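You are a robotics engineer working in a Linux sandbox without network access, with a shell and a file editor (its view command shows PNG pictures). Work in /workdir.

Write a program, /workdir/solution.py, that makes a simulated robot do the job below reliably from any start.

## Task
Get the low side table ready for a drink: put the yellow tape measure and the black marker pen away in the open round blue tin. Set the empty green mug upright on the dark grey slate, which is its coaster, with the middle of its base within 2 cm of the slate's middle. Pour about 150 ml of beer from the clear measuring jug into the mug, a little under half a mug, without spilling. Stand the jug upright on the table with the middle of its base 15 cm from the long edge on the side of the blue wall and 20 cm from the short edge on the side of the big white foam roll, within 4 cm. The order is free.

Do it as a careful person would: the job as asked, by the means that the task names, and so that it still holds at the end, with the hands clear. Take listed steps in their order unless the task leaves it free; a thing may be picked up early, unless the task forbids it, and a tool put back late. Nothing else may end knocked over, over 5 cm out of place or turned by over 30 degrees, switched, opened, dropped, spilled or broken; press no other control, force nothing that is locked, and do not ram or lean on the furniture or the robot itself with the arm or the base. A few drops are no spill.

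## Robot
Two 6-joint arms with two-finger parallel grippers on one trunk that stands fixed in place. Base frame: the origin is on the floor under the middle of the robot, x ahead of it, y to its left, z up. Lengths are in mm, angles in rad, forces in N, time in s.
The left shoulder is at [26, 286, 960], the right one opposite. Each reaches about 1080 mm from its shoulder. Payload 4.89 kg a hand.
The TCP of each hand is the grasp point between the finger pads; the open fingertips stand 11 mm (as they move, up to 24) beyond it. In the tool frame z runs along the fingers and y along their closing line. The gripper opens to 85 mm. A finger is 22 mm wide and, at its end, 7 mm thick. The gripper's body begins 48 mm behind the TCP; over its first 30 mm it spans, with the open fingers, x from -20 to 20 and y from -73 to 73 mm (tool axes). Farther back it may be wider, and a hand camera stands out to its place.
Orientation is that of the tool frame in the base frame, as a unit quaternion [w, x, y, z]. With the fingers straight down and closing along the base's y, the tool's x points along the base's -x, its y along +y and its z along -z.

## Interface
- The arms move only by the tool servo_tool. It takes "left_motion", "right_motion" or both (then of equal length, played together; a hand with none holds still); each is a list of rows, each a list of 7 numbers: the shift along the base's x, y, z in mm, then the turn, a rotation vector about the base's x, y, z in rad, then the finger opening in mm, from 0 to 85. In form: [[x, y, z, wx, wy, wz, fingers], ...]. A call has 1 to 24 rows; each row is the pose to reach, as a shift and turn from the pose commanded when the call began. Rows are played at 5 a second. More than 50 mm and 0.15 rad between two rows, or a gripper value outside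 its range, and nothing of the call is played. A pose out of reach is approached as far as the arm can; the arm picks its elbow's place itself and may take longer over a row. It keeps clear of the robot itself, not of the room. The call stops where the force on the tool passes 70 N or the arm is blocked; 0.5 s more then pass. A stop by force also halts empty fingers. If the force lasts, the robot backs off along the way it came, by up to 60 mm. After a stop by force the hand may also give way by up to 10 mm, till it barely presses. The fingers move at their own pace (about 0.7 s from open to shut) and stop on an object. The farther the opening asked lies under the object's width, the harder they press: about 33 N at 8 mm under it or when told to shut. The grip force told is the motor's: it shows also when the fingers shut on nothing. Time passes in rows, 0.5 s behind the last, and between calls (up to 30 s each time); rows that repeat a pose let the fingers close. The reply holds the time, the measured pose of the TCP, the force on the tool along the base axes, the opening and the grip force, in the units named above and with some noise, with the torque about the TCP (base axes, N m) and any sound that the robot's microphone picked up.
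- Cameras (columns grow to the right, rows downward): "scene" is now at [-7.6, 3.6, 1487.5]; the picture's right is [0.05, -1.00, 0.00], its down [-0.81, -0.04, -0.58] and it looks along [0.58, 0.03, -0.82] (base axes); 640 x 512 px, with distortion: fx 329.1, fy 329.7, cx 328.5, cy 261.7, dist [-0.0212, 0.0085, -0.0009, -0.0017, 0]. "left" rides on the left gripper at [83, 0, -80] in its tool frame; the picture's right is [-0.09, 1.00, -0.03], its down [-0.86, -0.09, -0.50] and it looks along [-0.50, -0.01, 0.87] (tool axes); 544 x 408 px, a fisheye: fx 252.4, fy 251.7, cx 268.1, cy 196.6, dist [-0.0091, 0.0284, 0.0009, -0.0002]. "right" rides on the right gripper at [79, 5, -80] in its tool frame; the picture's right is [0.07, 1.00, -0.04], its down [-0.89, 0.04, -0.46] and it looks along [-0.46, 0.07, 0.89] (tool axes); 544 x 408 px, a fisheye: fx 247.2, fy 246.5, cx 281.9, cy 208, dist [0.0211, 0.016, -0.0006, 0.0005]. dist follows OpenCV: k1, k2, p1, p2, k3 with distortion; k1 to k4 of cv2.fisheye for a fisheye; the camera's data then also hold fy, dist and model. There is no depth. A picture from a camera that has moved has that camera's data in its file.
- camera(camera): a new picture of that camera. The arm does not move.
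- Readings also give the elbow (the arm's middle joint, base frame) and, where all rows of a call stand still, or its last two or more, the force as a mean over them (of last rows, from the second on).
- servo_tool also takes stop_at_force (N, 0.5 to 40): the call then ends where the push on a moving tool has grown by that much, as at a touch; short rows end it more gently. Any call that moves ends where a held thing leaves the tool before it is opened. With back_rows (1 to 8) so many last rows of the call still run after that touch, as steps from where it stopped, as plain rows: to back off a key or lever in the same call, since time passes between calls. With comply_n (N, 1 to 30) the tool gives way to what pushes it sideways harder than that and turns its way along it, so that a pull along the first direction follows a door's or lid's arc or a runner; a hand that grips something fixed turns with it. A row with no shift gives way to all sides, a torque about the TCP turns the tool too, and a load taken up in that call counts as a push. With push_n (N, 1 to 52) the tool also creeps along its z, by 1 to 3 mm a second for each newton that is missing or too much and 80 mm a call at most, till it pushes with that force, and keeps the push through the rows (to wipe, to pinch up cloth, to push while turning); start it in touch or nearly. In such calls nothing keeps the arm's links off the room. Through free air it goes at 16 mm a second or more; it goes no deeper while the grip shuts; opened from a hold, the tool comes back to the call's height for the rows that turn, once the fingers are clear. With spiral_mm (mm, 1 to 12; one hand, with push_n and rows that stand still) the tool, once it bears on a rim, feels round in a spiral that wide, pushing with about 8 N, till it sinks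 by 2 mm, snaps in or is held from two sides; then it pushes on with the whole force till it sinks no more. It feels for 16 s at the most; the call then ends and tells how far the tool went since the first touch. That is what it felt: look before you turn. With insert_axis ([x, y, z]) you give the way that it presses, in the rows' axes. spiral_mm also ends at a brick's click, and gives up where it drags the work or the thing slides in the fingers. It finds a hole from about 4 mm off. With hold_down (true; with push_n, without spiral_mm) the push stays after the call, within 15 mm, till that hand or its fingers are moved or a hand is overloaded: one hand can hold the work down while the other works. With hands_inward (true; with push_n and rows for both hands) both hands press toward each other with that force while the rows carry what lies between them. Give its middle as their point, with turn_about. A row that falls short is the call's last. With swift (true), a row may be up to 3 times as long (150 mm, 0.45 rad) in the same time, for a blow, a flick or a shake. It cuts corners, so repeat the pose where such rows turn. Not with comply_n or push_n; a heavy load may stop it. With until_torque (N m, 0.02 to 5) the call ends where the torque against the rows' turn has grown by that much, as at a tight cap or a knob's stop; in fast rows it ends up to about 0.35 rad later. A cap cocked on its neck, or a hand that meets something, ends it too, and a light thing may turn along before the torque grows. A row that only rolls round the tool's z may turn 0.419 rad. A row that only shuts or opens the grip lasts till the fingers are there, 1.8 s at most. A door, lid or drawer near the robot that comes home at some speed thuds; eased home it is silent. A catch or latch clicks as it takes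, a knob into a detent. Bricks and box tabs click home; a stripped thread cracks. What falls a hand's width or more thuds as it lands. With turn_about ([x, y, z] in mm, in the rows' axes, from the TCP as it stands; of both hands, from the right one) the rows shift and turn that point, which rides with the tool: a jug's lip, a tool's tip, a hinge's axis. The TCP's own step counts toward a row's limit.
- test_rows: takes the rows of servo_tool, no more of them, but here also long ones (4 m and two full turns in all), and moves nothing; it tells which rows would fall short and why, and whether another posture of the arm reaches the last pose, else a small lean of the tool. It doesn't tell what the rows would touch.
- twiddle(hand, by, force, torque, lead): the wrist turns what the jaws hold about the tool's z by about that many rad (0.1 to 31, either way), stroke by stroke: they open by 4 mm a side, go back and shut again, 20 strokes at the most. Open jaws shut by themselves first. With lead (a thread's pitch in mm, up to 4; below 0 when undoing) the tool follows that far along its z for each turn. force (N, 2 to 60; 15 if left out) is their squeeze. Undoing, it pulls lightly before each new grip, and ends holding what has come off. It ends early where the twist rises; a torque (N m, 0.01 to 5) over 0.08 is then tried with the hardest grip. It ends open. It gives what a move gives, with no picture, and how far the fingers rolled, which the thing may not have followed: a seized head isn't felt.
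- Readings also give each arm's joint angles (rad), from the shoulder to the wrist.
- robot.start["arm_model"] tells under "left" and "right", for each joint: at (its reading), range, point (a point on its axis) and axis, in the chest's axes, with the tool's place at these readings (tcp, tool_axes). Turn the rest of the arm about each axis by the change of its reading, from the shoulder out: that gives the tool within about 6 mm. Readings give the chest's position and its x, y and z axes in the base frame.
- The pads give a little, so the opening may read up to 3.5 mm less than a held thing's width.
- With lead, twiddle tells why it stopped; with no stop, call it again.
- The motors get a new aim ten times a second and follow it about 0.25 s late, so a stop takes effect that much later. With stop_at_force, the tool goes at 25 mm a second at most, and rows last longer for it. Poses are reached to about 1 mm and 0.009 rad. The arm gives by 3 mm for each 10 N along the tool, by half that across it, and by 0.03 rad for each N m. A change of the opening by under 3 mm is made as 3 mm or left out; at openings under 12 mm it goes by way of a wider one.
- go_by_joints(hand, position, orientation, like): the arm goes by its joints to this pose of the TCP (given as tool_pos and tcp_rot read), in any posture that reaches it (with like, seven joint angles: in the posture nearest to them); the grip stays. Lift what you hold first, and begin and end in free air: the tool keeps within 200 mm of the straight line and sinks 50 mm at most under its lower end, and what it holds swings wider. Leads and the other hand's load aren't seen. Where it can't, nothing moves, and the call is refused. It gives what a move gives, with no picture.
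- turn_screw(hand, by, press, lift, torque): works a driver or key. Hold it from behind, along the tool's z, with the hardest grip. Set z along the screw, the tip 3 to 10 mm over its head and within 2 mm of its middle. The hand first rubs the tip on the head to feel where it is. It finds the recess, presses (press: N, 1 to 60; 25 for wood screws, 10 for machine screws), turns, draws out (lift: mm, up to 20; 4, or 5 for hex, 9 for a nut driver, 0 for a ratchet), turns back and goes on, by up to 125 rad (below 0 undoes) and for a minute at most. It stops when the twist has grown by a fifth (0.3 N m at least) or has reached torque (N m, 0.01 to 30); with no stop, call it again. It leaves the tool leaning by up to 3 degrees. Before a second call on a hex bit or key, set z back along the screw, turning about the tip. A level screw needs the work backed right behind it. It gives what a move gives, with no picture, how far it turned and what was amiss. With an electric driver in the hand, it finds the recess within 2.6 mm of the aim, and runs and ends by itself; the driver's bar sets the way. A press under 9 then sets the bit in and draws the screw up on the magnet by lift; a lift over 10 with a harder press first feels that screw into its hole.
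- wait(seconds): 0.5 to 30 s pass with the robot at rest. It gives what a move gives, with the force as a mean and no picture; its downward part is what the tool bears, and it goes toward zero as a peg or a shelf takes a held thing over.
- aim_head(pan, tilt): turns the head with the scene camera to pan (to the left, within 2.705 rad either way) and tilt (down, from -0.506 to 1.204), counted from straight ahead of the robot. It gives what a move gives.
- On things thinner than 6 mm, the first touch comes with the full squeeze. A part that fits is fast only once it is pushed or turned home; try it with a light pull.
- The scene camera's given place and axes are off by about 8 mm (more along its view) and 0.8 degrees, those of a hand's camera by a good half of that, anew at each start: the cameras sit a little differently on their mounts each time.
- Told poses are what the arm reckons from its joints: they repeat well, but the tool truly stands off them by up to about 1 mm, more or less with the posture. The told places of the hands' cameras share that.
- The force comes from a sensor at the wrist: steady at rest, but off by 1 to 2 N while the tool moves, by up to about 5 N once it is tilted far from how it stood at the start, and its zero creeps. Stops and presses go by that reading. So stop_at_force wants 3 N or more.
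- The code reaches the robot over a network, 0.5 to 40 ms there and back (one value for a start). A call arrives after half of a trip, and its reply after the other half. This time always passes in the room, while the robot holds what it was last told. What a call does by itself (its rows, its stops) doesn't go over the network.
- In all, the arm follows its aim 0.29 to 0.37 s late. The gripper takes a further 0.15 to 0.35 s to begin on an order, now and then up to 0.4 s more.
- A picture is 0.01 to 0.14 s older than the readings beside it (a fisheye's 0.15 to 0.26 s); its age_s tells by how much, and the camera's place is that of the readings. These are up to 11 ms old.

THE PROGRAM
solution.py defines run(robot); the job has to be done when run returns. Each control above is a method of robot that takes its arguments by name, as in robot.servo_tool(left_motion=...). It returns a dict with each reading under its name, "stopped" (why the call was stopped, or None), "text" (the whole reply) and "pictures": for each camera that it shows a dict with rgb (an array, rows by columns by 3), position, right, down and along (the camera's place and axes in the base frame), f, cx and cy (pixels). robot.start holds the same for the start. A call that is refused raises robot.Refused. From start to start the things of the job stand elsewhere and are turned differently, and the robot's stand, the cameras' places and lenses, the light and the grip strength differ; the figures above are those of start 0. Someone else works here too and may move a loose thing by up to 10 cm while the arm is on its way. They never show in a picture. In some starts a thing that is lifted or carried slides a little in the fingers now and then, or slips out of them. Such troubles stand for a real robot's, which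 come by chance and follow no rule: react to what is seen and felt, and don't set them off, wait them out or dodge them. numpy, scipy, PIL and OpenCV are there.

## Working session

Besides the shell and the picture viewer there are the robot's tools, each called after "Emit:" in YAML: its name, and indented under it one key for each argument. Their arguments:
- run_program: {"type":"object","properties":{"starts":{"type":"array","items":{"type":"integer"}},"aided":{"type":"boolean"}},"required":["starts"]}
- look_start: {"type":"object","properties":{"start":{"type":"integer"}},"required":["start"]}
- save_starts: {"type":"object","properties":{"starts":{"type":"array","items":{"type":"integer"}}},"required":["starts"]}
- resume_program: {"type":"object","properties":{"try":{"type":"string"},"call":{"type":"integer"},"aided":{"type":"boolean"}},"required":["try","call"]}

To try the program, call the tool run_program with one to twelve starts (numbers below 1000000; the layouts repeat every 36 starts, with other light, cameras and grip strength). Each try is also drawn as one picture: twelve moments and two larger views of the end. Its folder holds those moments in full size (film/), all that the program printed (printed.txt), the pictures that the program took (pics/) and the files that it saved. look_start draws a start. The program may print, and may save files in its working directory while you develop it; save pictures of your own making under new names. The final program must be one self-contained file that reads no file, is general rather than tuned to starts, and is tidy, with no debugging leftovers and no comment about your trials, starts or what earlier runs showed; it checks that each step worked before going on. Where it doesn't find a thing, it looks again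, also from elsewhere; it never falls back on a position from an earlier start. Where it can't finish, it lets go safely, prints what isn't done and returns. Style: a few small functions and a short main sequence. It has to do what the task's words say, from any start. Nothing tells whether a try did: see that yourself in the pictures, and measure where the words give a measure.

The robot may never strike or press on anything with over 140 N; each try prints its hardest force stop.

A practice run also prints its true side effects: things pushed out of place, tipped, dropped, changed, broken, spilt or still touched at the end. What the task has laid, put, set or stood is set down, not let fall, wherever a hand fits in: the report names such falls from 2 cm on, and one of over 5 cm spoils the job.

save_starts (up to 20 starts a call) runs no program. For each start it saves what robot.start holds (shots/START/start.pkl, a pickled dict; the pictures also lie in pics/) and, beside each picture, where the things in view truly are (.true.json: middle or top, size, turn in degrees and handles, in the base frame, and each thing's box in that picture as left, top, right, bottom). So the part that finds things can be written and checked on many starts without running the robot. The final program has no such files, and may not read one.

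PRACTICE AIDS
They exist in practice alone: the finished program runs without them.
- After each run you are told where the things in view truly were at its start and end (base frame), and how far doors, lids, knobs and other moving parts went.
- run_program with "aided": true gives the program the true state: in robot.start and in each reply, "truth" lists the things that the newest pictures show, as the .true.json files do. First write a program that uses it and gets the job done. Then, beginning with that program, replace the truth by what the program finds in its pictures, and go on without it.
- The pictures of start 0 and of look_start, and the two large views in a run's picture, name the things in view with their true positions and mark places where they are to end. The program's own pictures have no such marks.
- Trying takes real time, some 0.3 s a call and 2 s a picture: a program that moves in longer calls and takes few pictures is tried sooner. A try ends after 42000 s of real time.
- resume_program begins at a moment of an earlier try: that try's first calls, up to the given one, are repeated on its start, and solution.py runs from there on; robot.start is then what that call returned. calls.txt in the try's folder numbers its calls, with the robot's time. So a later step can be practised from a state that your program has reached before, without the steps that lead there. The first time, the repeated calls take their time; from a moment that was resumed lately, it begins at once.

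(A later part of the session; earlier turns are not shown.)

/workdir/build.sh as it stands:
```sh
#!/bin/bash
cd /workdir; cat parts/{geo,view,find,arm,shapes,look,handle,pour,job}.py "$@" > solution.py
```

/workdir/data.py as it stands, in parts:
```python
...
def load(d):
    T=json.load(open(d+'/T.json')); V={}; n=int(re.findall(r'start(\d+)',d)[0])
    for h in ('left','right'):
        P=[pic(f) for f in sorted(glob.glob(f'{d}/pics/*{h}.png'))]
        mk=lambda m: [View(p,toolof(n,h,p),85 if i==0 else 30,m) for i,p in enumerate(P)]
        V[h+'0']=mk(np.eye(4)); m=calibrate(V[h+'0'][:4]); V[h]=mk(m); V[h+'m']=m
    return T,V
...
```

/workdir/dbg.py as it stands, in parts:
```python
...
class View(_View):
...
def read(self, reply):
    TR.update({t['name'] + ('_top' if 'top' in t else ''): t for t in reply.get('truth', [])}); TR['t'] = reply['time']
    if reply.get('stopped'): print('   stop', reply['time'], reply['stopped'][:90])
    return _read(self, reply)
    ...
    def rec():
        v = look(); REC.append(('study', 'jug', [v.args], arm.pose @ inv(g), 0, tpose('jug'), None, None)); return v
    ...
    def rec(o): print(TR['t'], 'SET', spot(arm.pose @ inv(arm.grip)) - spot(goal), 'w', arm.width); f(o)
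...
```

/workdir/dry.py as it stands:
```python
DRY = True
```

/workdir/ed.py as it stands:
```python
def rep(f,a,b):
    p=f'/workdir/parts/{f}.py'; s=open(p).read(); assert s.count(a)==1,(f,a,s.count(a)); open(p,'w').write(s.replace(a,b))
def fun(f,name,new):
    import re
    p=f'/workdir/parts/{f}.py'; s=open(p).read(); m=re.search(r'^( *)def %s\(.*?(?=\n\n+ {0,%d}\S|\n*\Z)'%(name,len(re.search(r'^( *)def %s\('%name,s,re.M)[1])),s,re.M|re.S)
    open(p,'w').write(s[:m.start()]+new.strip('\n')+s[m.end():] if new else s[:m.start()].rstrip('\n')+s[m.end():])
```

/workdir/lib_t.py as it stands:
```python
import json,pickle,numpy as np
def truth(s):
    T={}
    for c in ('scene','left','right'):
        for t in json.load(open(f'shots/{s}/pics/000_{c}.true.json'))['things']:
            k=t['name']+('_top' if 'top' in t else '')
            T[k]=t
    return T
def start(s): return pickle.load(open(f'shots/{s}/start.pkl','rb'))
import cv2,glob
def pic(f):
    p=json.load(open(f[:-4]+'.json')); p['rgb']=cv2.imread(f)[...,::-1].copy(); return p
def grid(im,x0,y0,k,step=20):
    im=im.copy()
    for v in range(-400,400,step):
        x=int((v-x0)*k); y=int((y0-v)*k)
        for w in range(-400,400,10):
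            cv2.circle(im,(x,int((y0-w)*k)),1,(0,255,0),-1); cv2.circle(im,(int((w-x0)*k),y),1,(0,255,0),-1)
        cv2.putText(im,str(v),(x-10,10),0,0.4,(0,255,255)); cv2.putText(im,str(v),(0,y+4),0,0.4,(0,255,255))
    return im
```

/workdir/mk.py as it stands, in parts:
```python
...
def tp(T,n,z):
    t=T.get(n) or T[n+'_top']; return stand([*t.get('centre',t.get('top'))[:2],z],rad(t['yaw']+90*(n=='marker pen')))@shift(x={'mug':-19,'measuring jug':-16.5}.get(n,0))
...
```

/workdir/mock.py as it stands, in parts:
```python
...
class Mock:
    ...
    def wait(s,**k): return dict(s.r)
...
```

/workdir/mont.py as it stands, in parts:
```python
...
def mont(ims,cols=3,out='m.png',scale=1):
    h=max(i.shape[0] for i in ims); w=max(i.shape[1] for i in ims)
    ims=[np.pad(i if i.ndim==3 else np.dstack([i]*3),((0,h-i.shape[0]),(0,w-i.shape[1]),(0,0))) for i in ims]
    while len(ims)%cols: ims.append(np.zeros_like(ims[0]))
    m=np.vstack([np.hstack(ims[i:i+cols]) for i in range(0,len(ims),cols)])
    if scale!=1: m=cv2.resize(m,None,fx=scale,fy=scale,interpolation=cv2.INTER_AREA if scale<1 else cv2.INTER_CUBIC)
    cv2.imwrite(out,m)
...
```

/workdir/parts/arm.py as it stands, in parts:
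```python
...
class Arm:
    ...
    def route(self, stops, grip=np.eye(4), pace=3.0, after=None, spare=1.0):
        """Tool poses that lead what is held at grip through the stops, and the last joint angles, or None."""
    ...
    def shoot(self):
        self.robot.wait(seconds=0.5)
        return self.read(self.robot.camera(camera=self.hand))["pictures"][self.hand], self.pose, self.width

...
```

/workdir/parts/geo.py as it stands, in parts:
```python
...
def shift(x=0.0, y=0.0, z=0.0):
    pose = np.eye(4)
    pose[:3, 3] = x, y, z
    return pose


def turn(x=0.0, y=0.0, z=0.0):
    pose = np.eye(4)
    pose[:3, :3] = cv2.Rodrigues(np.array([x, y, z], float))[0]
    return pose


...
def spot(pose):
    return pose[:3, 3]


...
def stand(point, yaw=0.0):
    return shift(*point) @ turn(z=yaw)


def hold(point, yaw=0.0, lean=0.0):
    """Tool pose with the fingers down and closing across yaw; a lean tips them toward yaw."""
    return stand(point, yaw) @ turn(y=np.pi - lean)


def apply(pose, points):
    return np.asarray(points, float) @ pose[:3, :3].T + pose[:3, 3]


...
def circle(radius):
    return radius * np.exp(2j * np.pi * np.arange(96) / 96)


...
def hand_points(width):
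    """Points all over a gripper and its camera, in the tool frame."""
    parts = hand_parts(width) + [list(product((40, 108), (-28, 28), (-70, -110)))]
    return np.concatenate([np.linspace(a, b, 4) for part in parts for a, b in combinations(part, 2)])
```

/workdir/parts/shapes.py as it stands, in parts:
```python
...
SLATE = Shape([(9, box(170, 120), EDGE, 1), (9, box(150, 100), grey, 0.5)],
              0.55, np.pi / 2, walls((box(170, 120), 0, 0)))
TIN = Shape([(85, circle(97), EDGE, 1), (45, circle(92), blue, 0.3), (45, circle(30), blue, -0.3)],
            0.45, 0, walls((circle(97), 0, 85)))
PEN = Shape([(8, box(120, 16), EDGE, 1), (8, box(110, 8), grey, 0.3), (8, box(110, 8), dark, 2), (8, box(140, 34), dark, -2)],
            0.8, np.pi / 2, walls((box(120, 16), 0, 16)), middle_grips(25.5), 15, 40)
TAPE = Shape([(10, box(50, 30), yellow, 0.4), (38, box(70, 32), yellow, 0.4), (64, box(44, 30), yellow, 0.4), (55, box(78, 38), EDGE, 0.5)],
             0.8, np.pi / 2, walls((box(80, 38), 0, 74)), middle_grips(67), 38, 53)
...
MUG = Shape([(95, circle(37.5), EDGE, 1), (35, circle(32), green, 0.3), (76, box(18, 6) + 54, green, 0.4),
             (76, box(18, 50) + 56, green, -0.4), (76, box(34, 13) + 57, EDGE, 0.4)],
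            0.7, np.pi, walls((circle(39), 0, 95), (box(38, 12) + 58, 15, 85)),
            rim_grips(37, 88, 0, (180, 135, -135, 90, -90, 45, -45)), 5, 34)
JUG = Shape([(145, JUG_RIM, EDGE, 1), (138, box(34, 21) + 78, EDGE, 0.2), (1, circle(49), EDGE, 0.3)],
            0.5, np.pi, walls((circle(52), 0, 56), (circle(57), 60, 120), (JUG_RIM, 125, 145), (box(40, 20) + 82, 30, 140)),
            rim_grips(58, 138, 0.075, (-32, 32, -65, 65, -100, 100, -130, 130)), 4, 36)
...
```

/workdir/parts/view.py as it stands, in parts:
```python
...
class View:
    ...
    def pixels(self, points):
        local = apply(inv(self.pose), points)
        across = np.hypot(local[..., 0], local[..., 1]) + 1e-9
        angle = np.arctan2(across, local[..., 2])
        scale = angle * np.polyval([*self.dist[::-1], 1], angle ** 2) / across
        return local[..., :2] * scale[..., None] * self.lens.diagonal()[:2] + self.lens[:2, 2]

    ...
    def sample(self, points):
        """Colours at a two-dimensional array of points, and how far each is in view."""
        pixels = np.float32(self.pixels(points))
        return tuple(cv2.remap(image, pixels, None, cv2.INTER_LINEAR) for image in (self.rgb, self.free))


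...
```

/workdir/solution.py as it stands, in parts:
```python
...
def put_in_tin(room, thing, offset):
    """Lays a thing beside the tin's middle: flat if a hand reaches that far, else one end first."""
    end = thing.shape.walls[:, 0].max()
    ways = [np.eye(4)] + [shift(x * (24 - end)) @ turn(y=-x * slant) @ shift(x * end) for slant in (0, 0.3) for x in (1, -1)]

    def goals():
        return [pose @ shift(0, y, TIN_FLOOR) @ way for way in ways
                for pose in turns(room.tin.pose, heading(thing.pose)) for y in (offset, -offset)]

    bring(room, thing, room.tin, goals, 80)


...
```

Emit:
run_program:
  starts: [2,12,33,8]
  aided: true

```text
start 2: the program crashed; ended at 6 s after 4 calls; force stops 0; side effects: none; picture: runs/011_start2/film.png
truly, at the start (base frame, mm): tape measure middle [547.0, 100.0, 482.0], turned 52.0 degrees; biscuit tin middle [853.0, 8.0, 487.0], turned -5.0 degrees; marker pen middle [595.0, -248.0, 453.0], turned -5.0 degrees; mug middle [771.0, -379.0, 492.0], turned -5.0 degrees; slate top [631.0, -70.0, 454.0], turned 110.0 degrees; measuring jug middle [780.0, -207.0, 517.0], turned -97.0 degrees; low side table top [778.0, -56.0, 445.0], turned -5.0 degrees; tape measure lock middle [520.0, 64.0, 485.0], slid to 0.1 (shut 0.0, open 8.0); torch button middle [605.0, 226.0, 482.0], slid to -0.0 (shut 0.0, open 2.0); plastic strip coil middle [738.0, 167.0, 481.0], turned 2.0 degrees; measuring tape middle [538.0, 89.0, 451.0], slid to -0.0 (shut 0.0, open 204.0); slate middle [631.0, -70.0, 449.0], turned 110.0 degrees; orange torch middle [600.0, 222.0, 465.0], turned 37.0 degrees; marker cap middle [593.0, -297.0, 454.0], turned -5.0 degrees
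truly, at the end (base frame, mm): tape measure middle [547.0, 100.0, 482.0], turned 52.0 degrees; biscuit tin middle [853.0, 8.0, 487.0], turned -5.0 degrees; marker pen middle [595.0, -248.0, 453.0], turned -5.0 degrees; mug middle [771.0, -379.0, 492.0], turned -5.0 degrees; slate top [631.0, -70.0, 454.0], turned 110.0 degrees; measuring jug middle [780.0, -207.0, 517.0], turned -97.0 degrees; low side table top [778.0, -56.0, 445.0], turned -5.0 degrees; orange torch middle [600.0, 222.0, 465.0], turned 37.0 degrees; dark cabinet left door middle [849.0, 480.0, 832.0], turned to 0.0 degrees (shut 0.0, open 100.0)
truly, parts that move: tape measure lock slides from 0 (shut) to 8 (open) mm: 0.1 at the start, 0.1 to 0.1 on the way, 0.1 at the end; torch button slides from 0 (shut) to 2 (open) mm: -0 at the start, -0 to -0 on the way, -0 at the end; measuring tape slides from 0 (shut) to 204 (open) mm: -0 at the start, -0 to -0 on the way, -0 at the end; dark cabinet left door turns from 0 (shut) to 100 (open) degrees: 0 at the start, 0 to 0 on the way, 0 at the end
Traceback (most recent call last):
  File "solution.py", line 885, in run
    try: _run(robot)
         ~~~~^^^^^^^
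  File "solution.py", line 831, in run
    done = {step.__name__: attempt(room, step) for step in steps + rechecks}
                           ~~~~~~~^^^^^^^^^^^^
  File "solution.py", line 820, in attempt
    step(room)
    ~~~~^^^^^^
  File "solution.py", line 788, in set_mug_on_slate
    bring(room, room.mug, room.slate, lambda: turns(room.slate.pose @ shift(z=SLATE_TOP[2]), heading(room.table) + np.pi, 3), 11)
    ~~~~~^^^^^^^^^^^^^^^^^^^^^^^^^^^^^^^^^^^^^^^^^^^^^^^^^^^^^^^^^^^^^^^^^^^^^^^^^^^^^^^^^^^^^^^^^^^^^^^^^^^^^^^^^^^^^^^^^^^^^^^^
  File "solution.py", line 759, in bring
    inspect(room, *filter(None, (support, thing)))
    ~~~~~~~^^^^^^^^^^^^^^^^^^^^^^^^^^^^^^^^^^^^^^^
  File "solution.py", line 540, in inspect
    survey(room)
    ~~~~~~^^^^^^
  File "solution.py", line 509, in survey
    shots.append(arm.travel(aside @ pose).shoot())
                 ~~~~~~~~~~~~~~~~~~~~~~~~~~~~~~^^
  File "solution.py", line 356, in shoot
    return self.read(self.robot.camera(camera=self.hand))["pictures"][self.hand], self.pose, self.width
           ~~~~~~~~~^^^^^^^^^^^^^^^^^^^^^^^^^^^^^^^^^^^^^
  File "solution.py", line 845, in read
    TR.update({t['name'] + ('_top' if 'top' in t else ''): t for t in reply.get('truth', [])}); TR['t'] = reply['time']
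                                                                                                          ~~~~~^^^^^^^^
KeyError: 'time'

start 12: the program crashed; ended at 6 s after 4 calls; force stops 0; side effects: none; picture: runs/011_start12/film.png
truly, at the start (base frame, mm): tape measure middle [636.0, 220.0, 474.0], turned 179.0 degrees; biscuit tin middle [800.0, 125.0, 479.0], turned -3.0 degrees; marker pen middle [548.0, -138.0, 445.0], turned -3.0 degrees; mug middle [684.0, -269.0, 484.0], turned -3.0 degrees; slate top [550.0, 87.0, 446.0], turned 169.0 degrees; measuring jug middle [763.0, -77.0, 509.0], turned 18.0 degrees; low side table top [727.0, 59.0, 437.0], turned -3.0 degrees; dark cabinet left door middle [783.0, 598.0, 824.0], turned to 0.0 degrees (shut 0.0, open 100.0); tape measure lock middle [681.0, 219.0, 477.0], slid to 0.1 (shut 0.0, open 8.0); plastic strip coil middle [677.0, 309.0, 477.0], turned 48.0 degrees; torch button middle [520.0, 355.0, 474.0], slid to -0.0 (shut 0.0, open 2.0); packing foam roll middle [512.0, -592.0, 438.0], turned -3.0 degrees; marker cap middle [548.0, -186.0, 446.0], turned -3.0 degrees; orange torch middle [524.0, 349.0, 457.0], turned 122.0 degrees
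truly, at the end (base frame, mm): tape measure middle [636.0, 220.0, 474.0], turned 179.0 degrees; biscuit tin middle [800.0, 125.0, 479.0], turned -3.0 degrees; marker pen middle [548.0, -138.0, 445.0], turned -3.0 degrees; mug middle [684.0, -269.0, 484.0], turned -3.0 degrees; slate top [550.0, 87.0, 446.0], turned 169.0 degrees; measuring jug middle [763.0, -77.0, 509.0], turned 18.0 degrees; low side table top [727.0, 59.0, 437.0], turned -3.0 degrees
truly, parts that move: dark cabinet left door turns from 0 (shut) to 100 (open) degrees: 0 at the start, 0 to 0 on the way, 0 at the end; tape measure lock slides from 0 (shut) to 8 (open) mm: 0.1 at the start, 0.1 to 0.1 on the way, 0.1 at the end; torch button slides from 0 (shut) to 2 (open) mm: -0 at the start, -0 to -0 on the way, -0 at the end
Traceback (most recent call last):
  File "solution.py", line 885, in run
    try: _run(robot)
         ~~~~^^^^^^^
  File "solution.py", line 831, in run
    done = {step.__name__: attempt(room, step) for step in steps + rechecks}
                           ~~~~~~~^^^^^^^^^^^^
  File "solution.py", line 820, in attempt
    step(room)
    ~~~~^^^^^^
  File "solution.py", line 788, in set_mug_on_slate
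    bring(room, room.mug, room.slate, lambda: turns(room.slate.pose @ shift(z=SLATE_TOP[2]), heading(room.table) + np.pi, 3), 11)
    ~~~~~^^^^^^^^^^^^^^^^^^^^^^^^^^^^^^^^^^^^^^^^^^^^^^^^^^^^^^^^^^^^^^^^^^^^^^^^^^^^^^^^^^^^^^^^^^^^^^^^^^^^^^^^^^^^^^^^^^^^^^^^
  File "solution.py", line 759, in bring
    inspect(room, *filter(None, (support, thing)))
    ~~~~~~~^^^^^^^^^^^^^^^^^^^^^^^^^^^^^^^^^^^^^^^
  File "solution.py", line 540, in inspect
    survey(room)
    ~~~~~~^^^^^^
  File "solution.py", line 509, in survey
    shots.append(arm.travel(aside @ pose).shoot())
                 ~~~~~~~~~~~~~~~~~~~~~~~~~~~~~~^^
  File "solution.py", line 356, in shoot
    return self.read(self.robot.camera(camera=self.hand))["pictures"][self.hand], self.pose, self.width
           ~~~~~~~~~^^^^^^^^^^^^^^^^^^^^^^^^^^^^^^^^^^^^^
  File "solution.py", line 845, in read
    TR.update({t['name'] + ('_top' if 'top' in t else ''): t for t in reply.get('truth', [])}); TR['t'] = reply['time']
                                                                                                          ~~~~~^^^^^^^^
KeyError: 'time'

start 33: the program crashed; ended at 5 s after 4 calls; force stops 0; side effects: none; picture: runs/011_start33/film.png
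truly, at the start (base frame, mm): tape measure middle [601.0, 70.0, 485.0], turned -50.0 degrees; biscuit tin middle [949.0, -32.0, 490.0], turned 171.0 degrees; marker pen middle [573.0, -253.0, 456.0], turned -6.0 degrees; mug middle [627.0, -380.0, 495.0], turned -6.0 degrees; slate top [608.0, -122.0, 457.0], turned -1.0 degrees; measuring jug middle [784.0, -270.0, 520.0], turned -6.0 degrees; low side table top [761.0, -66.0, 448.0], turned -6.0 degrees; tape measure lock middle [573.0, 104.0, 488.0], slid to 0.1 (shut 0.0, open 8.0); torch button middle [571.0, 222.0, 485.0], slid to -0.0 (shut 0.0, open 2.0); plastic strip coil middle [699.0, 153.0, 484.0], turned -29.0 degrees; orange torch middle [567.0, 216.0, 467.0], turned 61.0 degrees; marker cap middle [570.0, -301.0, 456.0], turned -6.0 degrees; slate middle [608.0, -122.0, 452.0], turned -1.0 degrees; packing foam roll middle [512.0, -705.0, 439.0], turned -6.0 degrees
truly, at the end (base frame, mm): tape measure middle [601.0, 70.0, 485.0], turned -50.0 degrees; biscuit tin middle [949.0, -32.0, 490.0], turned 171.0 degrees; marker pen middle [573.0, -253.0, 456.0], turned -6.0 degrees; mug middle [627.0, -380.0, 495.0], turned -6.0 degrees; slate top [608.0, -122.0, 457.0], turned -1.0 degrees; measuring jug middle [784.0, -270.0, 520.0], turned -6.0 degrees; low side table top [761.0, -66.0, 448.0], turned -6.0 degrees; tape measure lock middle [573.0, 104.0, 488.0], slid to 0.1 (shut 0.0, open 8.0); orange torch middle [567.0, 216.0, 467.0], turned 61.0 degrees; dark cabinet left door middle [847.0, 468.0, 834.0], turned to 0.0 degrees (shut 0.0, open 100.0); plastic strip coil middle [699.0, 153.0, 484.0], turned -29.0 degrees
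truly, parts that move: tape measure lock slides from 0 (shut) to 8 (open) mm: 0.1 at the start, 0.1 to 0.1 on the way, 0.1 at the end; torch button slides from 0 (shut) to 2 (open) mm: -0 at the start, -0 to -0 on the way, -0 at the end; dark cabinet left door turns from 0 (shut) to 100 (open) degrees: 0 at the start, 0 to 0 on the way, 0 at the end
Traceback (most recent call last):
  File "solution.py", line 885, in run
    try: _run(robot)
         ~~~~^^^^^^^
  File "solution.py", line 831, in run
    done = {step.__name__: attempt(room, step) for step in steps + rechecks}
                           ~~~~~~~^^^^^^^^^^^^
  File "solution.py", line 820, in attempt
    step(room)
    ~~~~^^^^^^
  File "solution.py", line 788, in set_mug_on_slate
    bring(room, room.mug, room.slate, lambda: turns(room.slate.pose @ shift(z=SLATE_TOP[2]), heading(room.table) + np.pi, 3), 11)
    ~~~~~^^^^^^^^^^^^^^^^^^^^^^^^^^^^^^^^^^^^^^^^^^^^^^^^^^^^^^^^^^^^^^^^^^^^^^^^^^^^^^^^^^^^^^^^^^^^^^^^^^^^^^^^^^^^^^^^^^^^^^^^
  File "solution.py", line 759, in bring
    inspect(room, *filter(None, (support, thing)))
    ~~~~~~~^^^^^^^^^^^^^^^^^^^^^^^^^^^^^^^^^^^^^^^
  File "solution.py", line 540, in inspect
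    survey(room)
    ~~~~~~^^^^^^
  File "solution.py", line 509, in survey
    shots.append(arm.travel(aside @ pose).shoot())
                 ~~~~~~~~~~~~~~~~~~~~~~~~~~~~~~^^
  File "solution.py", line 356, in shoot
    return self.read(self.robot.camera(camera=self.hand))["pictures"][self.hand], self.pose, self.width
           ~~~~~~~~~^^^^^^^^^^^^^^^^^^^^^^^^^^^^^^^^^^^^^
  File "solution.py", line 845, in read
    TR.update({t['name'] + ('_top' if 'top' in t else ''): t for t in reply.get('truth', [])}); TR['t'] = reply['time']
                                                                                                          ~~~~~^^^^^^^^
KeyError: 'time'

start 8: the program crashed; ended at 6 s after 4 calls; force stops 0; side effects: none; picture: runs/011_start8/film.png
truly, at the start (base frame, mm): tape measure middle [574.0, 227.0, 471.0], turned 67.0 degrees; biscuit tin middle [872.0, 109.0, 476.0], turned -3.0 degrees; marker pen middle [619.0, -153.0, 442.0], turned -3.0 degrees; mug middle [856.0, -129.0, 481.0], turned -3.0 degrees; slate top [596.0, 39.0, 443.0], turned 31.0 degrees; measuring jug middle [998.0, -158.0, 506.0], turned -98.0 degrees; low side table top [798.0, 43.0, 434.0], turned -3.0 degrees; plastic strip coil middle [710.0, 251.0, 476.0], turned -25.0 degrees; marker cap middle [619.0, -201.0, 443.0], turned -3.0 degrees; tape measure lock middle [557.0, 186.0, 474.0], slid to 0.1 (shut 0.0, open 8.0); torch button middle [617.0, 359.0, 471.0], slid to -0.0 (shut 0.0, open 2.0); measuring tape middle [569.0, 215.0, 440.0], slid to -0.0 (shut 0.0, open 204.0); packing foam roll middle [580.0, -607.0, 445.0], turned -3.0 degrees; orange torch middle [617.0, 353.0, 454.0], turned 87.0 degrees; slate middle [596.0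, 39.0, 438.0], turned 31.0 degrees; dark cabinet left door middle [858.0, 581.0, 821.0], turned to 0.0 degrees (shut 0.0, open 100.0)
truly, at the end (base frame, mm): tape measure middle [574.0, 227.0, 471.0], turned 67.0 degrees; biscuit tin middle [872.0, 109.0, 476.0], turned -3.0 degrees; marker pen middle [619.0, -153.0, 442.0], turned -3.0 degrees; mug middle [856.0, -129.0, 481.0], turned -3.0 degrees; slate top [596.0, 39.0, 443.0], turned 31.0 degrees; measuring jug middle [998.0, -158.0, 506.0], turned -98.0 degrees; low side table top [798.0, 43.0, 434.0], turned -3.0 degrees; tape measure lock middle [557.0, 186.0, 474.0], slid to 0.1 (shut 0.0, open 8.0)
truly, parts that move: tape measure lock slides from 0 (shut) to 8 (open) mm: 0.1 at the start, 0.1 to 0.1 on the way, 0.1 at the end; torch button slides from 0 (shut) to 2 (open) mm: -0 at the start, -0 to -0 on the way, -0 at the end; measuring tape slides from 0 (shut) to 204 (open) mm: -0 at the start, -0 to -0 on the way, -0 at the end; dark cabinet left door turns from 0 (shut) to 100 (open) degrees: 0 at the start, 0 to 0 on the way, 0 at the end
Traceback (most recent call last):
  File "solution.py", line 885, in run
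    try: _run(robot)
         ~~~~^^^^^^^
  File "solution.py", line 831, in run
    done = {step.__name__: attempt(room, step) for step in steps + rechecks}
                           ~~~~~~~^^^^^^^^^^^^
  File "solution.py", line 820, in attempt
    step(room)
    ~~~~^^^^^^
  File "solution.py", line 788, in set_mug_on_slate
    bring(room, room.mug, room.slate, lambda: turns(room.slate.pose @ shift(z=SLATE_TOP[2]), heading(room.table) + np.pi, 3), 11)
    ~~~~~^^^^^^^^^^^^^^^^^^^^^^^^^^^^^^^^^^^^^^^^^^^^^^^^^^^^^^^^^^^^^^^^^^^^^^^^^^^^^^^^^^^^^^^^^^^^^^^^^^^^^^^^^^^^^^^^^^^^^^^^
  File "solution.py", line 759, in bring
    inspect(room, *filter(None, (support, thing)))
    ~~~~~~~^^^^^^^^^^^^^^^^^^^^^^^^^^^^^^^^^^^^^^^
  File "solution.py", line 540, in inspect
    survey(room)
    ~~~~~~^^^^^^
  File "solution.py", line 509, in survey
    shots.append(arm.travel(aside @ pose).shoot())
                 ~~~~~~~~~~~~~~~~~~~~~~~~~~~~~~^^
  File "solution.py", line 356, in shoot
    return self.read(self.robot.camera(camera=self.hand))["pictures"][self.hand], self.pose, self.width
           ~~~~~~~~~^^^^^^^^^^^^^^^^^^^^^^^^^^^^^^^^^^^^^
  File "solution.py", line 845, in read
    TR.update({t['name'] + ('_top' if 'top' in t else ''): t for t in reply.get('truth', [])}); TR['t'] = reply['time']
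                                                                                                          ~~~~~^^^^^^^^
KeyError: 'time'
```

```bash
cd /workdir && python3 - <<'E'
from ed import *
rep('arm','''        self.robot.wait(seconds=0.5)
        return self.read(self.robot.camera(camera=self.hand))["pictures"]''','''        self.read(self.robot.wait(seconds=0.5))
        return self.robot.camera(camera=self.hand)["pictures"]''')
E
cat > t.py <<'E'
import sys; sys.argv=sys.argv[:1]
from mk import *
T=truth(33); z=T['low side table_top']['top'][2]; m=Mock(33,M); tin=tp(T,'biscuit tin',z)
tree=KDTree(apply(tin,TIN.walls)); a=m.a['right']; S=PEN; H=hand_points(27)
for lean in (-.3,-.5,-.7):
    g=hold([0,0,25.5+6*abs(lean)],0,lean)
    for sl in (0,.3,.45):
      out=[]
      for x in (0,12,24):
       for y in (0,16):
        o=[]
        for i in (6,7,8):
            G=stand(spot(tin),i*np.pi/6)@shift(x-60,y,3.5)@turn(y=-sl)@shift(60)
            if a.route([G@g]): d=tree.query(apply(G@g,H))[0]; o.append((round(d.min()),i,H[d.argmin()].round().tolist()))
        if o: out.append((x,y,max(o)))
      print(lean,sl,out)
E
python3 t.py;  ./build.sh dbg.py dry.py
```

```text
-0.3 0 []
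-0.3 0.3 []
-0.3 0.45 []
-0.5 0 [(24, 0, (2, 7, [-17.0, 67.0, -68.0])), (24, 16, (3, 7, [-16.0, 61.0, -48.0]))]
-0.5 0.3 []
-0.5 0.45 []
-0.7 0 [(12, 0, (3, 7, [-38.0, -40.0, -78.0])), (12, 16, (3, 7, [-20.0, 41.0, -75.0])), (24, 0, (2, 8, [-5.0, -70.0, -63.0])), (24, 16, (2, 7, [-7.0, 41.0, -75.0]))]
-0.7 0.3 []
-0.7 0.45 []
```

Emit:
run_program:
  starts: [2,12]
  aided: true

```text
start 2: the program crashed; ended at 22 s after 13 calls; force stops 0; side effects: none; picture: runs/012_start2/film.png
truly, at the start (base frame, mm): tape measure middle [547.0, 100.0, 482.0], turned 52.0 degrees; biscuit tin middle [853.0, 8.0, 487.0], turned -5.0 degrees; marker pen middle [595.0, -248.0, 453.0], turned -5.0 degrees; mug middle [771.0, -379.0, 492.0], turned -5.0 degrees; slate top [631.0, -70.0, 454.0], turned 110.0 degrees; measuring jug middle [780.0, -207.0, 517.0], turned -97.0 degrees; low side table top [778.0, -56.0, 445.0], turned -5.0 degrees; tape measure lock middle [520.0, 64.0, 485.0], slid to 0.1 (shut 0.0, open 8.0); torch button middle [605.0, 226.0, 482.0], slid to -0.0 (shut 0.0, open 2.0); plastic strip coil middle [738.0, 167.0, 481.0], turned 2.0 degrees; measuring tape middle [538.0, 89.0, 451.0], slid to -0.0 (shut 0.0, open 204.0); slate middle [631.0, -70.0, 449.0], turned 110.0 degrees; orange torch middle [600.0, 222.0, 465.0], turned 37.0 degrees; marker cap middle [593.0, -297.0, 454.0], turned -5.0 degrees
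truly, at the end (base frame, mm): tape measure middle [547.0, 100.0, 482.0], turned 52.0 degrees; biscuit tin middle [853.0, 8.0, 487.0], turned -5.0 degrees; marker pen middle [595.0, -248.0, 453.0], turned -5.0 degrees; mug middle [771.0, -379.0, 492.0], turned -5.0 degrees; slate top [631.0, -70.0, 454.0], turned 110.0 degrees; measuring jug middle [780.0, -207.0, 517.0], turned -97.0 degrees; low side table top [778.0, -56.0, 445.0], turned -5.0 degrees; slate middle [631.0, -70.0, 449.0], turned 110.0 degrees; tape measure lock middle [520.0, 64.0, 485.0], slid to 0.1 (shut 0.0, open 8.0); plastic strip coil middle [738.0, 167.0, 481.0], turned 2.0 degrees; torch button middle [605.0, 226.0, 482.0], slid to -0.0 (shut 0.0, open 2.0); orange torch middle [600.0, 222.0, 465.0], turned 37.0 degrees; marker cap middle [593.0, -297.0, 454.0], turned -5.0 degrees
truly, parts that move: tape measure lock slides from 0 (shut) to 8 (open) mm: 0.1 at the start, 0.1 to 0.1 on the way, 0.1 at the end; torch button slides from 0 (shut) to 2 (open) mm: -0 at the start, -0 to -0 on the way, -0 at the end; measuring tape slides from 0 (shut) to 204 (open) mm: -0 at the start, -0 to -0 on the way, -0 at the end; dark cabinet left door turns from 0 (shut) to 100 (open) degrees: 0 at the start, 0 to 0 on the way, 0 at the end
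Traceback (most recent call last):
  File "solution.py", line 885, in run
    try: _run(robot)
         ~~~~^^^^^^^
  File "solution.py", line 831, in run
    done = {step.__name__: attempt(room, step) for step in steps + rechecks}
                           ~~~~~~~^^^^^^^^^^^^
  File "solution.py", line 820, in attempt
    step(room)
    ~~~~^^^^^^
  File "solution.py", line 788, in set_mug_on_slate
    bring(room, room.mug, room.slate, lambda: turns(room.slate.pose @ shift(z=SLATE_TOP[2]), heading(room.table) + np.pi, 3), 11)
    ~~~~~^^^^^^^^^^^^^^^^^^^^^^^^^^^^^^^^^^^^^^^^^^^^^^^^^^^^^^^^^^^^^^^^^^^^^^^^^^^^^^^^^^^^^^^^^^^^^^^^^^^^^^^^^^^^^^^^^^^^^^^^
  File "solution.py", line 759, in bring
    inspect(room, *filter(None, (support, thing)))
    ~~~~~~~^^^^^^^^^^^^^^^^^^^^^^^^^^^^^^^^^^^^^^^
  File "solution.py", line 540, in inspect
    survey(room)
    ~~~~~~^^^^^^
  File "solution.py", line 510, in survey
    arm.mount = calibrate([View(*shot) for shot in shots])
                ~~~~~~~~~^^^^^^^^^^^^^^^^^^^^^^^^^^^^^^^^^
  File "solution.py", line 159, in calibrate
    for (a, (keys_a, marks_a)), (b, (keys_b, marks_b)) in itertools.combinations(zip(views, features), 2):
                                                          ^^^^^^^^^
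NameError: name 'itertools' is not defined. Did you forget to import 'itertools'?

start 12: the program crashed; ended at 22 s after 13 calls; force stops 0; side effects: none; picture: runs/012_start12/film.png
truly, at the start (base frame, mm): tape measure middle [636.0, 220.0, 474.0], turned 179.0 degrees; biscuit tin middle [800.0, 125.0, 479.0], turned -3.0 degrees; marker pen middle [548.0, -138.0, 445.0], turned -3.0 degrees; mug middle [684.0, -269.0, 484.0], turned -3.0 degrees; slate top [550.0, 87.0, 446.0], turned 169.0 degrees; measuring jug middle [763.0, -77.0, 509.0], turned 18.0 degrees; low side table top [727.0, 59.0, 437.0], turned -3.0 degrees; dark cabinet left door middle [783.0, 598.0, 824.0], turned to 0.0 degrees (shut 0.0, open 100.0); tape measure lock middle [681.0, 219.0, 477.0], slid to 0.1 (shut 0.0, open 8.0); plastic strip coil middle [677.0, 309.0, 477.0], turned 48.0 degrees; torch button middle [520.0, 355.0, 474.0], slid to -0.0 (shut 0.0, open 2.0); packing foam roll middle [512.0, -592.0, 438.0], turned -3.0 degrees; marker cap middle [548.0, -186.0, 446.0], turned -3.0 degrees; orange torch middle [524.0, 349.0, 457.0], turned 122.0 degrees
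truly, at the end (base frame, mm): tape measure middle [636.0, 220.0, 474.0], turned 179.0 degrees; biscuit tin middle [800.0, 125.0, 479.0], turned -3.0 degrees; marker pen middle [548.0, -138.0, 445.0], turned -3.0 degrees; mug middle [684.0, -269.0, 484.0], turned -3.0 degrees; slate top [550.0, 87.0, 446.0], turned 169.0 degrees; measuring jug middle [763.0, -77.0, 509.0], turned 18.0 degrees; low side table top [727.0, 59.0, 437.0], turned -3.0 degrees; slate middle [550.0, 87.0, 441.0], turned 169.0 degrees; marker cap middle [548.0, -186.0, 446.0], turned -3.0 degrees; tape measure lock middle [681.0, 219.0, 477.0], slid to 0.1 (shut 0.0, open 8.0)
truly, parts that move: dark cabinet left door turns from 0 (shut) to 100 (open) degrees: 0 at the start, 0 to 0 on the way, 0 at the end; tape measure lock slides from 0 (shut) to 8 (open) mm: 0.1 at the start, 0.1 to 0.1 on the way, 0.1 at the end; torch button slides from 0 (shut) to 2 (open) mm: -0 at the start, -0 to -0 on the way, -0 at the end
Traceback (most recent call last):
  File "solution.py", line 885, in run
    try: _run(robot)
         ~~~~^^^^^^^
  File "solution.py", line 831, in run
    done = {step.__name__: attempt(room, step) for step in steps + rechecks}
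                           ~~~~~~~^^^^^^^^^^^^
  File "solution.py", line 820, in attempt
    step(room)
    ~~~~^^^^^^
  File "solution.py", line 788, in set_mug_on_slate
    bring(room, room.mug, room.slate, lambda: turns(room.slate.pose @ shift(z=SLATE_TOP[2]), heading(room.table) + np.pi, 3), 11)
    ~~~~~^^^^^^^^^^^^^^^^^^^^^^^^^^^^^^^^^^^^^^^^^^^^^^^^^^^^^^^^^^^^^^^^^^^^^^^^^^^^^^^^^^^^^^^^^^^^^^^^^^^^^^^^^^^^^^^^^^^^^^^^
  File "solution.py", line 759, in bring
    inspect(room, *filter(None, (support, thing)))
    ~~~~~~~^^^^^^^^^^^^^^^^^^^^^^^^^^^^^^^^^^^^^^^
  File "solution.py", line 540, in inspect
    survey(room)
    ~~~~~~^^^^^^
  File "solution.py", line 510, in survey
    arm.mount = calibrate([View(*shot) for shot in shots])
                ~~~~~~~~~^^^^^^^^^^^^^^^^^^^^^^^^^^^^^^^^^
  File "solution.py", line 159, in calibrate
    for (a, (keys_a, marks_a)), (b, (keys_b, marks_b)) in itertools.combinations(zip(views, features), 2):
                                                          ^^^^^^^^^
NameError: name 'itertools' is not defined. Did you forget to import 'itertools'?
```

```bash
cd /workdir && python3 - <<'E'
from ed import *
rep('view','itertools.combinations','combinations')
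rep('job','[np.eye(4)] + [shift(x * (24 - end)) @ turn(y=-x * slant) @ shift(x * end) for slant in (0, 0.3) for x in (1, -1)]','[shift(x, 0, end * abs(slant)) @ turn(y=slant) for slant in (0, 0.28, -0.28) for x in (0, 22, -22)]')
E
cat >> build.sh <<'E'
python3 - <<'P'
import dis,builtins,types
src=open('solution.py').read(); c=compile(src,'s','exec'); M={}; exec(c,M)
def walk(c):
    for i in dis.get_instructions(c):
        if i.opname=='LOAD_GLOBAL' and i.argval not in M and not hasattr(builtins,i.argval): print('UNDEFINED',i.argval,c.co_name)
    for k in c.co_consts:
        if isinstance(k,types.CodeType): walk(k)
walk(c)
P
E
timeout 200 python3 mk.py 33 | cut -c1-200 | head -3; ./build.sh dbg.py dry.py
```

```text
(no output)
```

Emit:
run_program:
  starts: [2]
  aided: true

```text
start 2: the program ran to its end; ended at 530 s after 314 calls; force stops 0; side effects: none; picture: runs/013_start2/film.png
truly, at the start (base frame, mm): tape measure middle [547.0, 100.0, 482.0], turned 52.0 degrees; biscuit tin middle [853.0, 8.0, 487.0], turned -5.0 degrees; marker pen middle [595.0, -248.0, 453.0], turned -5.0 degrees; mug middle [771.0, -379.0, 492.0], turned -5.0 degrees; slate top [631.0, -70.0, 454.0], turned 110.0 degrees; measuring jug middle [780.0, -207.0, 517.0], turned -97.0 degrees; low side table top [778.0, -56.0, 445.0], turned -5.0 degrees; tape measure lock middle [520.0, 64.0, 485.0], slid to 0.1 (shut 0.0, open 8.0); torch button middle [605.0, 226.0, 482.0], slid to -0.0 (shut 0.0, open 2.0); plastic strip coil middle [738.0, 167.0, 481.0], turned 2.0 degrees; measuring tape middle [538.0, 89.0, 451.0], slid to -0.0 (shut 0.0, open 204.0); slate middle [631.0, -70.0, 449.0], turned 110.0 degrees; orange torch middle [600.0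, 222.0, 465.0], turned 37.0 degrees; marker cap middle [593.0, -297.0, 454.0], turned -5.0 degrees
truly, at the end (base frame, mm): tape measure middle [885.0, 11.0, 486.0], turned 113.0 degrees; biscuit tin middle [853.0, 8.0, 487.0], turned -5.0 degrees; marker pen middle [838.0, 14.0, 457.0], turned -179.0 degrees; mug middle [614.0, -68.0, 501.0], turned 175.0 degrees; slate top [631.0, -70.0, 454.0], turned 110.0 degrees; measuring jug middle [889.0, -238.0, 517.0], turned -108.0 degrees; low side table top [778.0, -56.0, 445.0], turned -5.0 degrees
truly, parts that move: tape measure lock slides from 0 (shut) to 8 (open) mm: 0.1 at the start, 0.1 to 0.3 on the way, 0.3 at the end; torch button slides from 0 (shut) to 2 (open) mm: -0 at the start, -0 to -0 on the way, -0 at the end; measuring tape slides from 0 (shut) to 204 (open) mm: -0 at the start, -0 to -0 on the way, -0 at the end; dark cabinet left door turns from 0 (shut) to 100 (open) degrees: 0 at the start, 0 to 0 on the way, 0 at the end; tool case lid turns from 0 (shut) to 105 (open) degrees: -0 at the start, -0 to -0 on the way, -0 at the end; kitchen spray trigger turns from 0 (shut) to 19 (open) degrees: -0 at the start, -0 to -0 on the way, -0 at the end; dark cabinet right door turns from 0 (shut) to 100 (open) degrees: 0 at the start, 0 to 0 on the way, 0 at the end
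0.1 -70.4 446. ] [ -0.1   1.    1.  179.9]
90.3 locate 130 mug 1.28 [ 755.5 -378.1  446. ] [ 3.5 -0.5  1.  -0.8]
105.6 PICK mug right lean 0 w 6.5
   stop 132.8 stopped in row 18 (right hand): the force on the tool changed by as much as was asked; the
132.8 SET [0.2 0.5 0.6] w 6.5
150.0 locate 130 slate 1.05 [630.1 -70.4 446. ] [ -0.1   1.    1.  179.9]
160.9 locate 130 mug 1.27 [632.3 -68.6 455. ] [ 0.8 -1.   1.   1.8]
175.1 locate 130 tin 0.80 [854.4   8.1 446. ] [1.4 0.2 1.  0.3]
186.8 locate 130 marker pen 1.24 [ 603.3 -253.2  446. ] [  -1.4   -8.7    2.  -176.6]
211.9 PICK marker pen left lean 0 w 14.8
   stop 229.5 stopped in row 20 (left hand): the force on the tool changed by as much as was asked; the 
229.5 SET [-0.   0.2  0.4] w 14.8
247.5 locate 130 tin 0.79 [854.4   9.1 446. ] [1.3 1.2 1.  0.3]
257.4 locate 130 marker pen 1.85 [836.4   9.6 449.5] [ 7.4 -1.7  1.5 -2.6]
270.1 locate 130 tin 0.79 [854.4   8.1 446. ] [1.4 0.2 1.  0.3]
280.9 locate 130 tape measure 1.39 [544.8  96.8 446. ] [-3.9 -0.2  1.   0.7]
297.4 PICK tape measure left lean 0 w 38.0
   stop 313.0 stopped in row 12 (left hand): the force on the tool changed by as much as was asked; the 
313.0 SET [-0.2 -0.3 -1.4] w 38.0
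332.9 locate 130 tin 0.78 [854.4   9.1 446. ] [1.3 1.2 1.  0.3]
342.9 locate 130 tape measure 1.33 [887.8   5.9 449.5] [-5.8 -0.6  0.5 -0.3]
355.3 locate 130 slate 1.03 [629.2 -70.7 446. ] [ -0.1   2.    1.  179.9]
365.9 locate 130 mug 1.27 [632.3 -68.6 455. ] [ 0.8 -1.   1.   1.8]
386.5 locate 130 jug 0.92 [ 781.8 -191.6  446. ] [-1.  -0.1  1.  -0.6]
401.6 PICK jug right lean 4 w 3.2
410.3 study ml 343 lip [  3.7 -10.5  -0.7] [-0.6 -0.6  8.6] 0
410.3 TIP 52.6 65.7 side -30
423.4 study ml 349 lip [-0.9 -3.4  0.8] [-0.1  0.6  2.9] 1
   stop 433.1 stopped in row 5 (right hand): the force on the tool changed by as much as was asked; the 
433.1 SET [-0.4 -0.2  0.5] w 3.2
450.7 locate 130 jug 0.86 [ 892.5 -222.8  446. ] [-1.1 -1.3  1.  -1.4]
463.5 locate 130 tin 0.76 [854.4   8.1 446. ] [1.4 0.2 1.  0.3]
473.2 locate 130 marker pen 1.69 [836.4   8.6 449.5] [ 8.4 -1.7  1.5 -2.6]
486.2 locate 130 tin 0.76 [854.4   8.1 446. ] [1.4 0.2 1.  0.3]
496.2 locate 130 tape measure 1.34 [889.8   8.9 449.5] [-3.8 -3.6  0.5  2.3]
509.0 locate 130 slate 1.05 [630.1 -70.4 446. ] [ -0.1   1.    1.  179.9]
520.0 locate 130 mug 1.28 [632.3 -68.6 455. ] [ 0.8 -1.   1.   1.8]
done: set mug on slate
done: put pen away
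done: put tape away
done: pour beer
done: stand jug aside
done: make way
```

```bash
cd /workdir; head -12 runs/013_start2/printed.txt; ls -la runs/013_start2 | head -12; cat > rec.py <<'E'
from lib_t import *; from mont import mont
import time,sys
exec(''.join(open(f'parts/{f}.py').read() for f in 'geo view find arm shapes look handle pour job'.split()))
np.set_printoptions(precision=1,suppress=True)
def recs(d): return pickle.load(open(glob.glob(f'runs/{d}')[0]+'/rec.pkl','rb'))[0]
def gam(im): return (255*(np.clip(im,0,255)/255.)**0.6).astype(np.uint8)[...,::-1].copy()
def rect(v,F,c=125,step=1):
    y,x=(np.indices((2*c+1,)*2)-c)*step; rgb,fr=v.sample(apply(F,np.dstack([x,y,0*x]))); return gam(rgb*(.3+.7*fr[...,None]))
def mag(f): return np.uint8(np.clip(np.hypot(f[...,0],f[...,1])*300,0,255))
SH={'slate':SLATE,'tin':TIN,'mug':MUG,'jug':JUG,'marker pen':PEN,'tape measure':TAPE}
def draw(v,cues,P,im=None,col=(0,255,0),k=1):
    if im is None: im=cv2.resize(gam(v.rgb),None,fx=k,fy=k,interpolation=cv2.INTER_CUBIC)
    for z,o,c,w in cues:
        if c is None:
            for p in v.pixels(apply(P,np.c_[o.real,o.imag,z+0*o.real]))[::2]: cv2.circle(im,tuple(np.int32((p+.5)*k).tolist()),1,col,-1)
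    return im
E
cat > t.py <<'E'
from rec import *
R=recs('013*'); ims=[]
for r in R:
    if r[0]=='study': v=View(*r[2][0]); ims.append(draw(v,JUG.cues,r[3],draw(v,JUG.cues,r[5],k=2),(0,0,255),2)[150:750,380:])
r=[r for r in R if r[1]=='marker pen'][1:3]
im=np.hstack([rect(View(*a),r[0][5]@shift(z=8),170,.6) for a in r[0][2]+r[1][2]])
mont([np.hstack(ims),im],1)
E
python3 t.py
```

```text
47.5 locate 370 slate 1.18 [630.1 -70.4 446. ] [ -0.1   1.    1.  179.9]
47.5 locate 370 tin 0.79 [853.5   9.2 446. ] [0.3 1.2 1.  0.3]
47.5 locate 370 mug 1.06 [ 754.4 -379.   446. ] [ 2.5 -1.5  1.  -0.8]
47.5 locate 370 jug 0.76 [ 782.8 -191.8  446. ] [-0.9  0.9  1.  -1.8]
47.5 locate 370 marker pen 1.09 [ 602.3 -251.2  446. ] [   0.5   -7.6    2.  -175. ]
47.5 locate 370 tape measure 1.24 [543.2  98.  446. ] [-4.   1.8  1.   0.7]
77.6 locate 130 slate 1.23 [630.1 -70.4 446. ] [ -0.1   1.    1.  179.9]
90.3 locate 130 mug 1.28 [ 755.5 -378.1  446. ] [ 3.5 -0.5  1.  -0.8]
105.6 PICK mug right lean 0 w 6.5
   stop 132.8 stopped in row 18 (right hand): the force on the tool changed by as much as was asked; the
132.8 SET [0.2 0.5 0.6] w 6.5
150.0 locate 130 slate 1.05 [630.1 -70.4 446. ] [ -0.1   1.    1.  179.9]
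total 55580
drwxr-xr-x  4 agent agent     4096 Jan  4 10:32 .
drwxr-xr-x 22 agent agent     4096 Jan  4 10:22 ..
-rw-r--r--  1 agent agent     6221 Jan  1  1970 calls.txt
drwxr-xr-x  2 agent agent     4096 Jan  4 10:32 film
-rw-r--r--  1 agent agent  1499464 Jan  1  1970 film.png
drwxr-xr-x  2 agent agent     4096 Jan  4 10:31 pics
-rw-r--r--  1 agent agent     2967 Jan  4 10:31 printed.txt
-rw-r--r--  1 agent agent 55337189 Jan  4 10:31 rec.pkl
-rw-r--r--  1 agent agent    39538 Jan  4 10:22 solution.py
```

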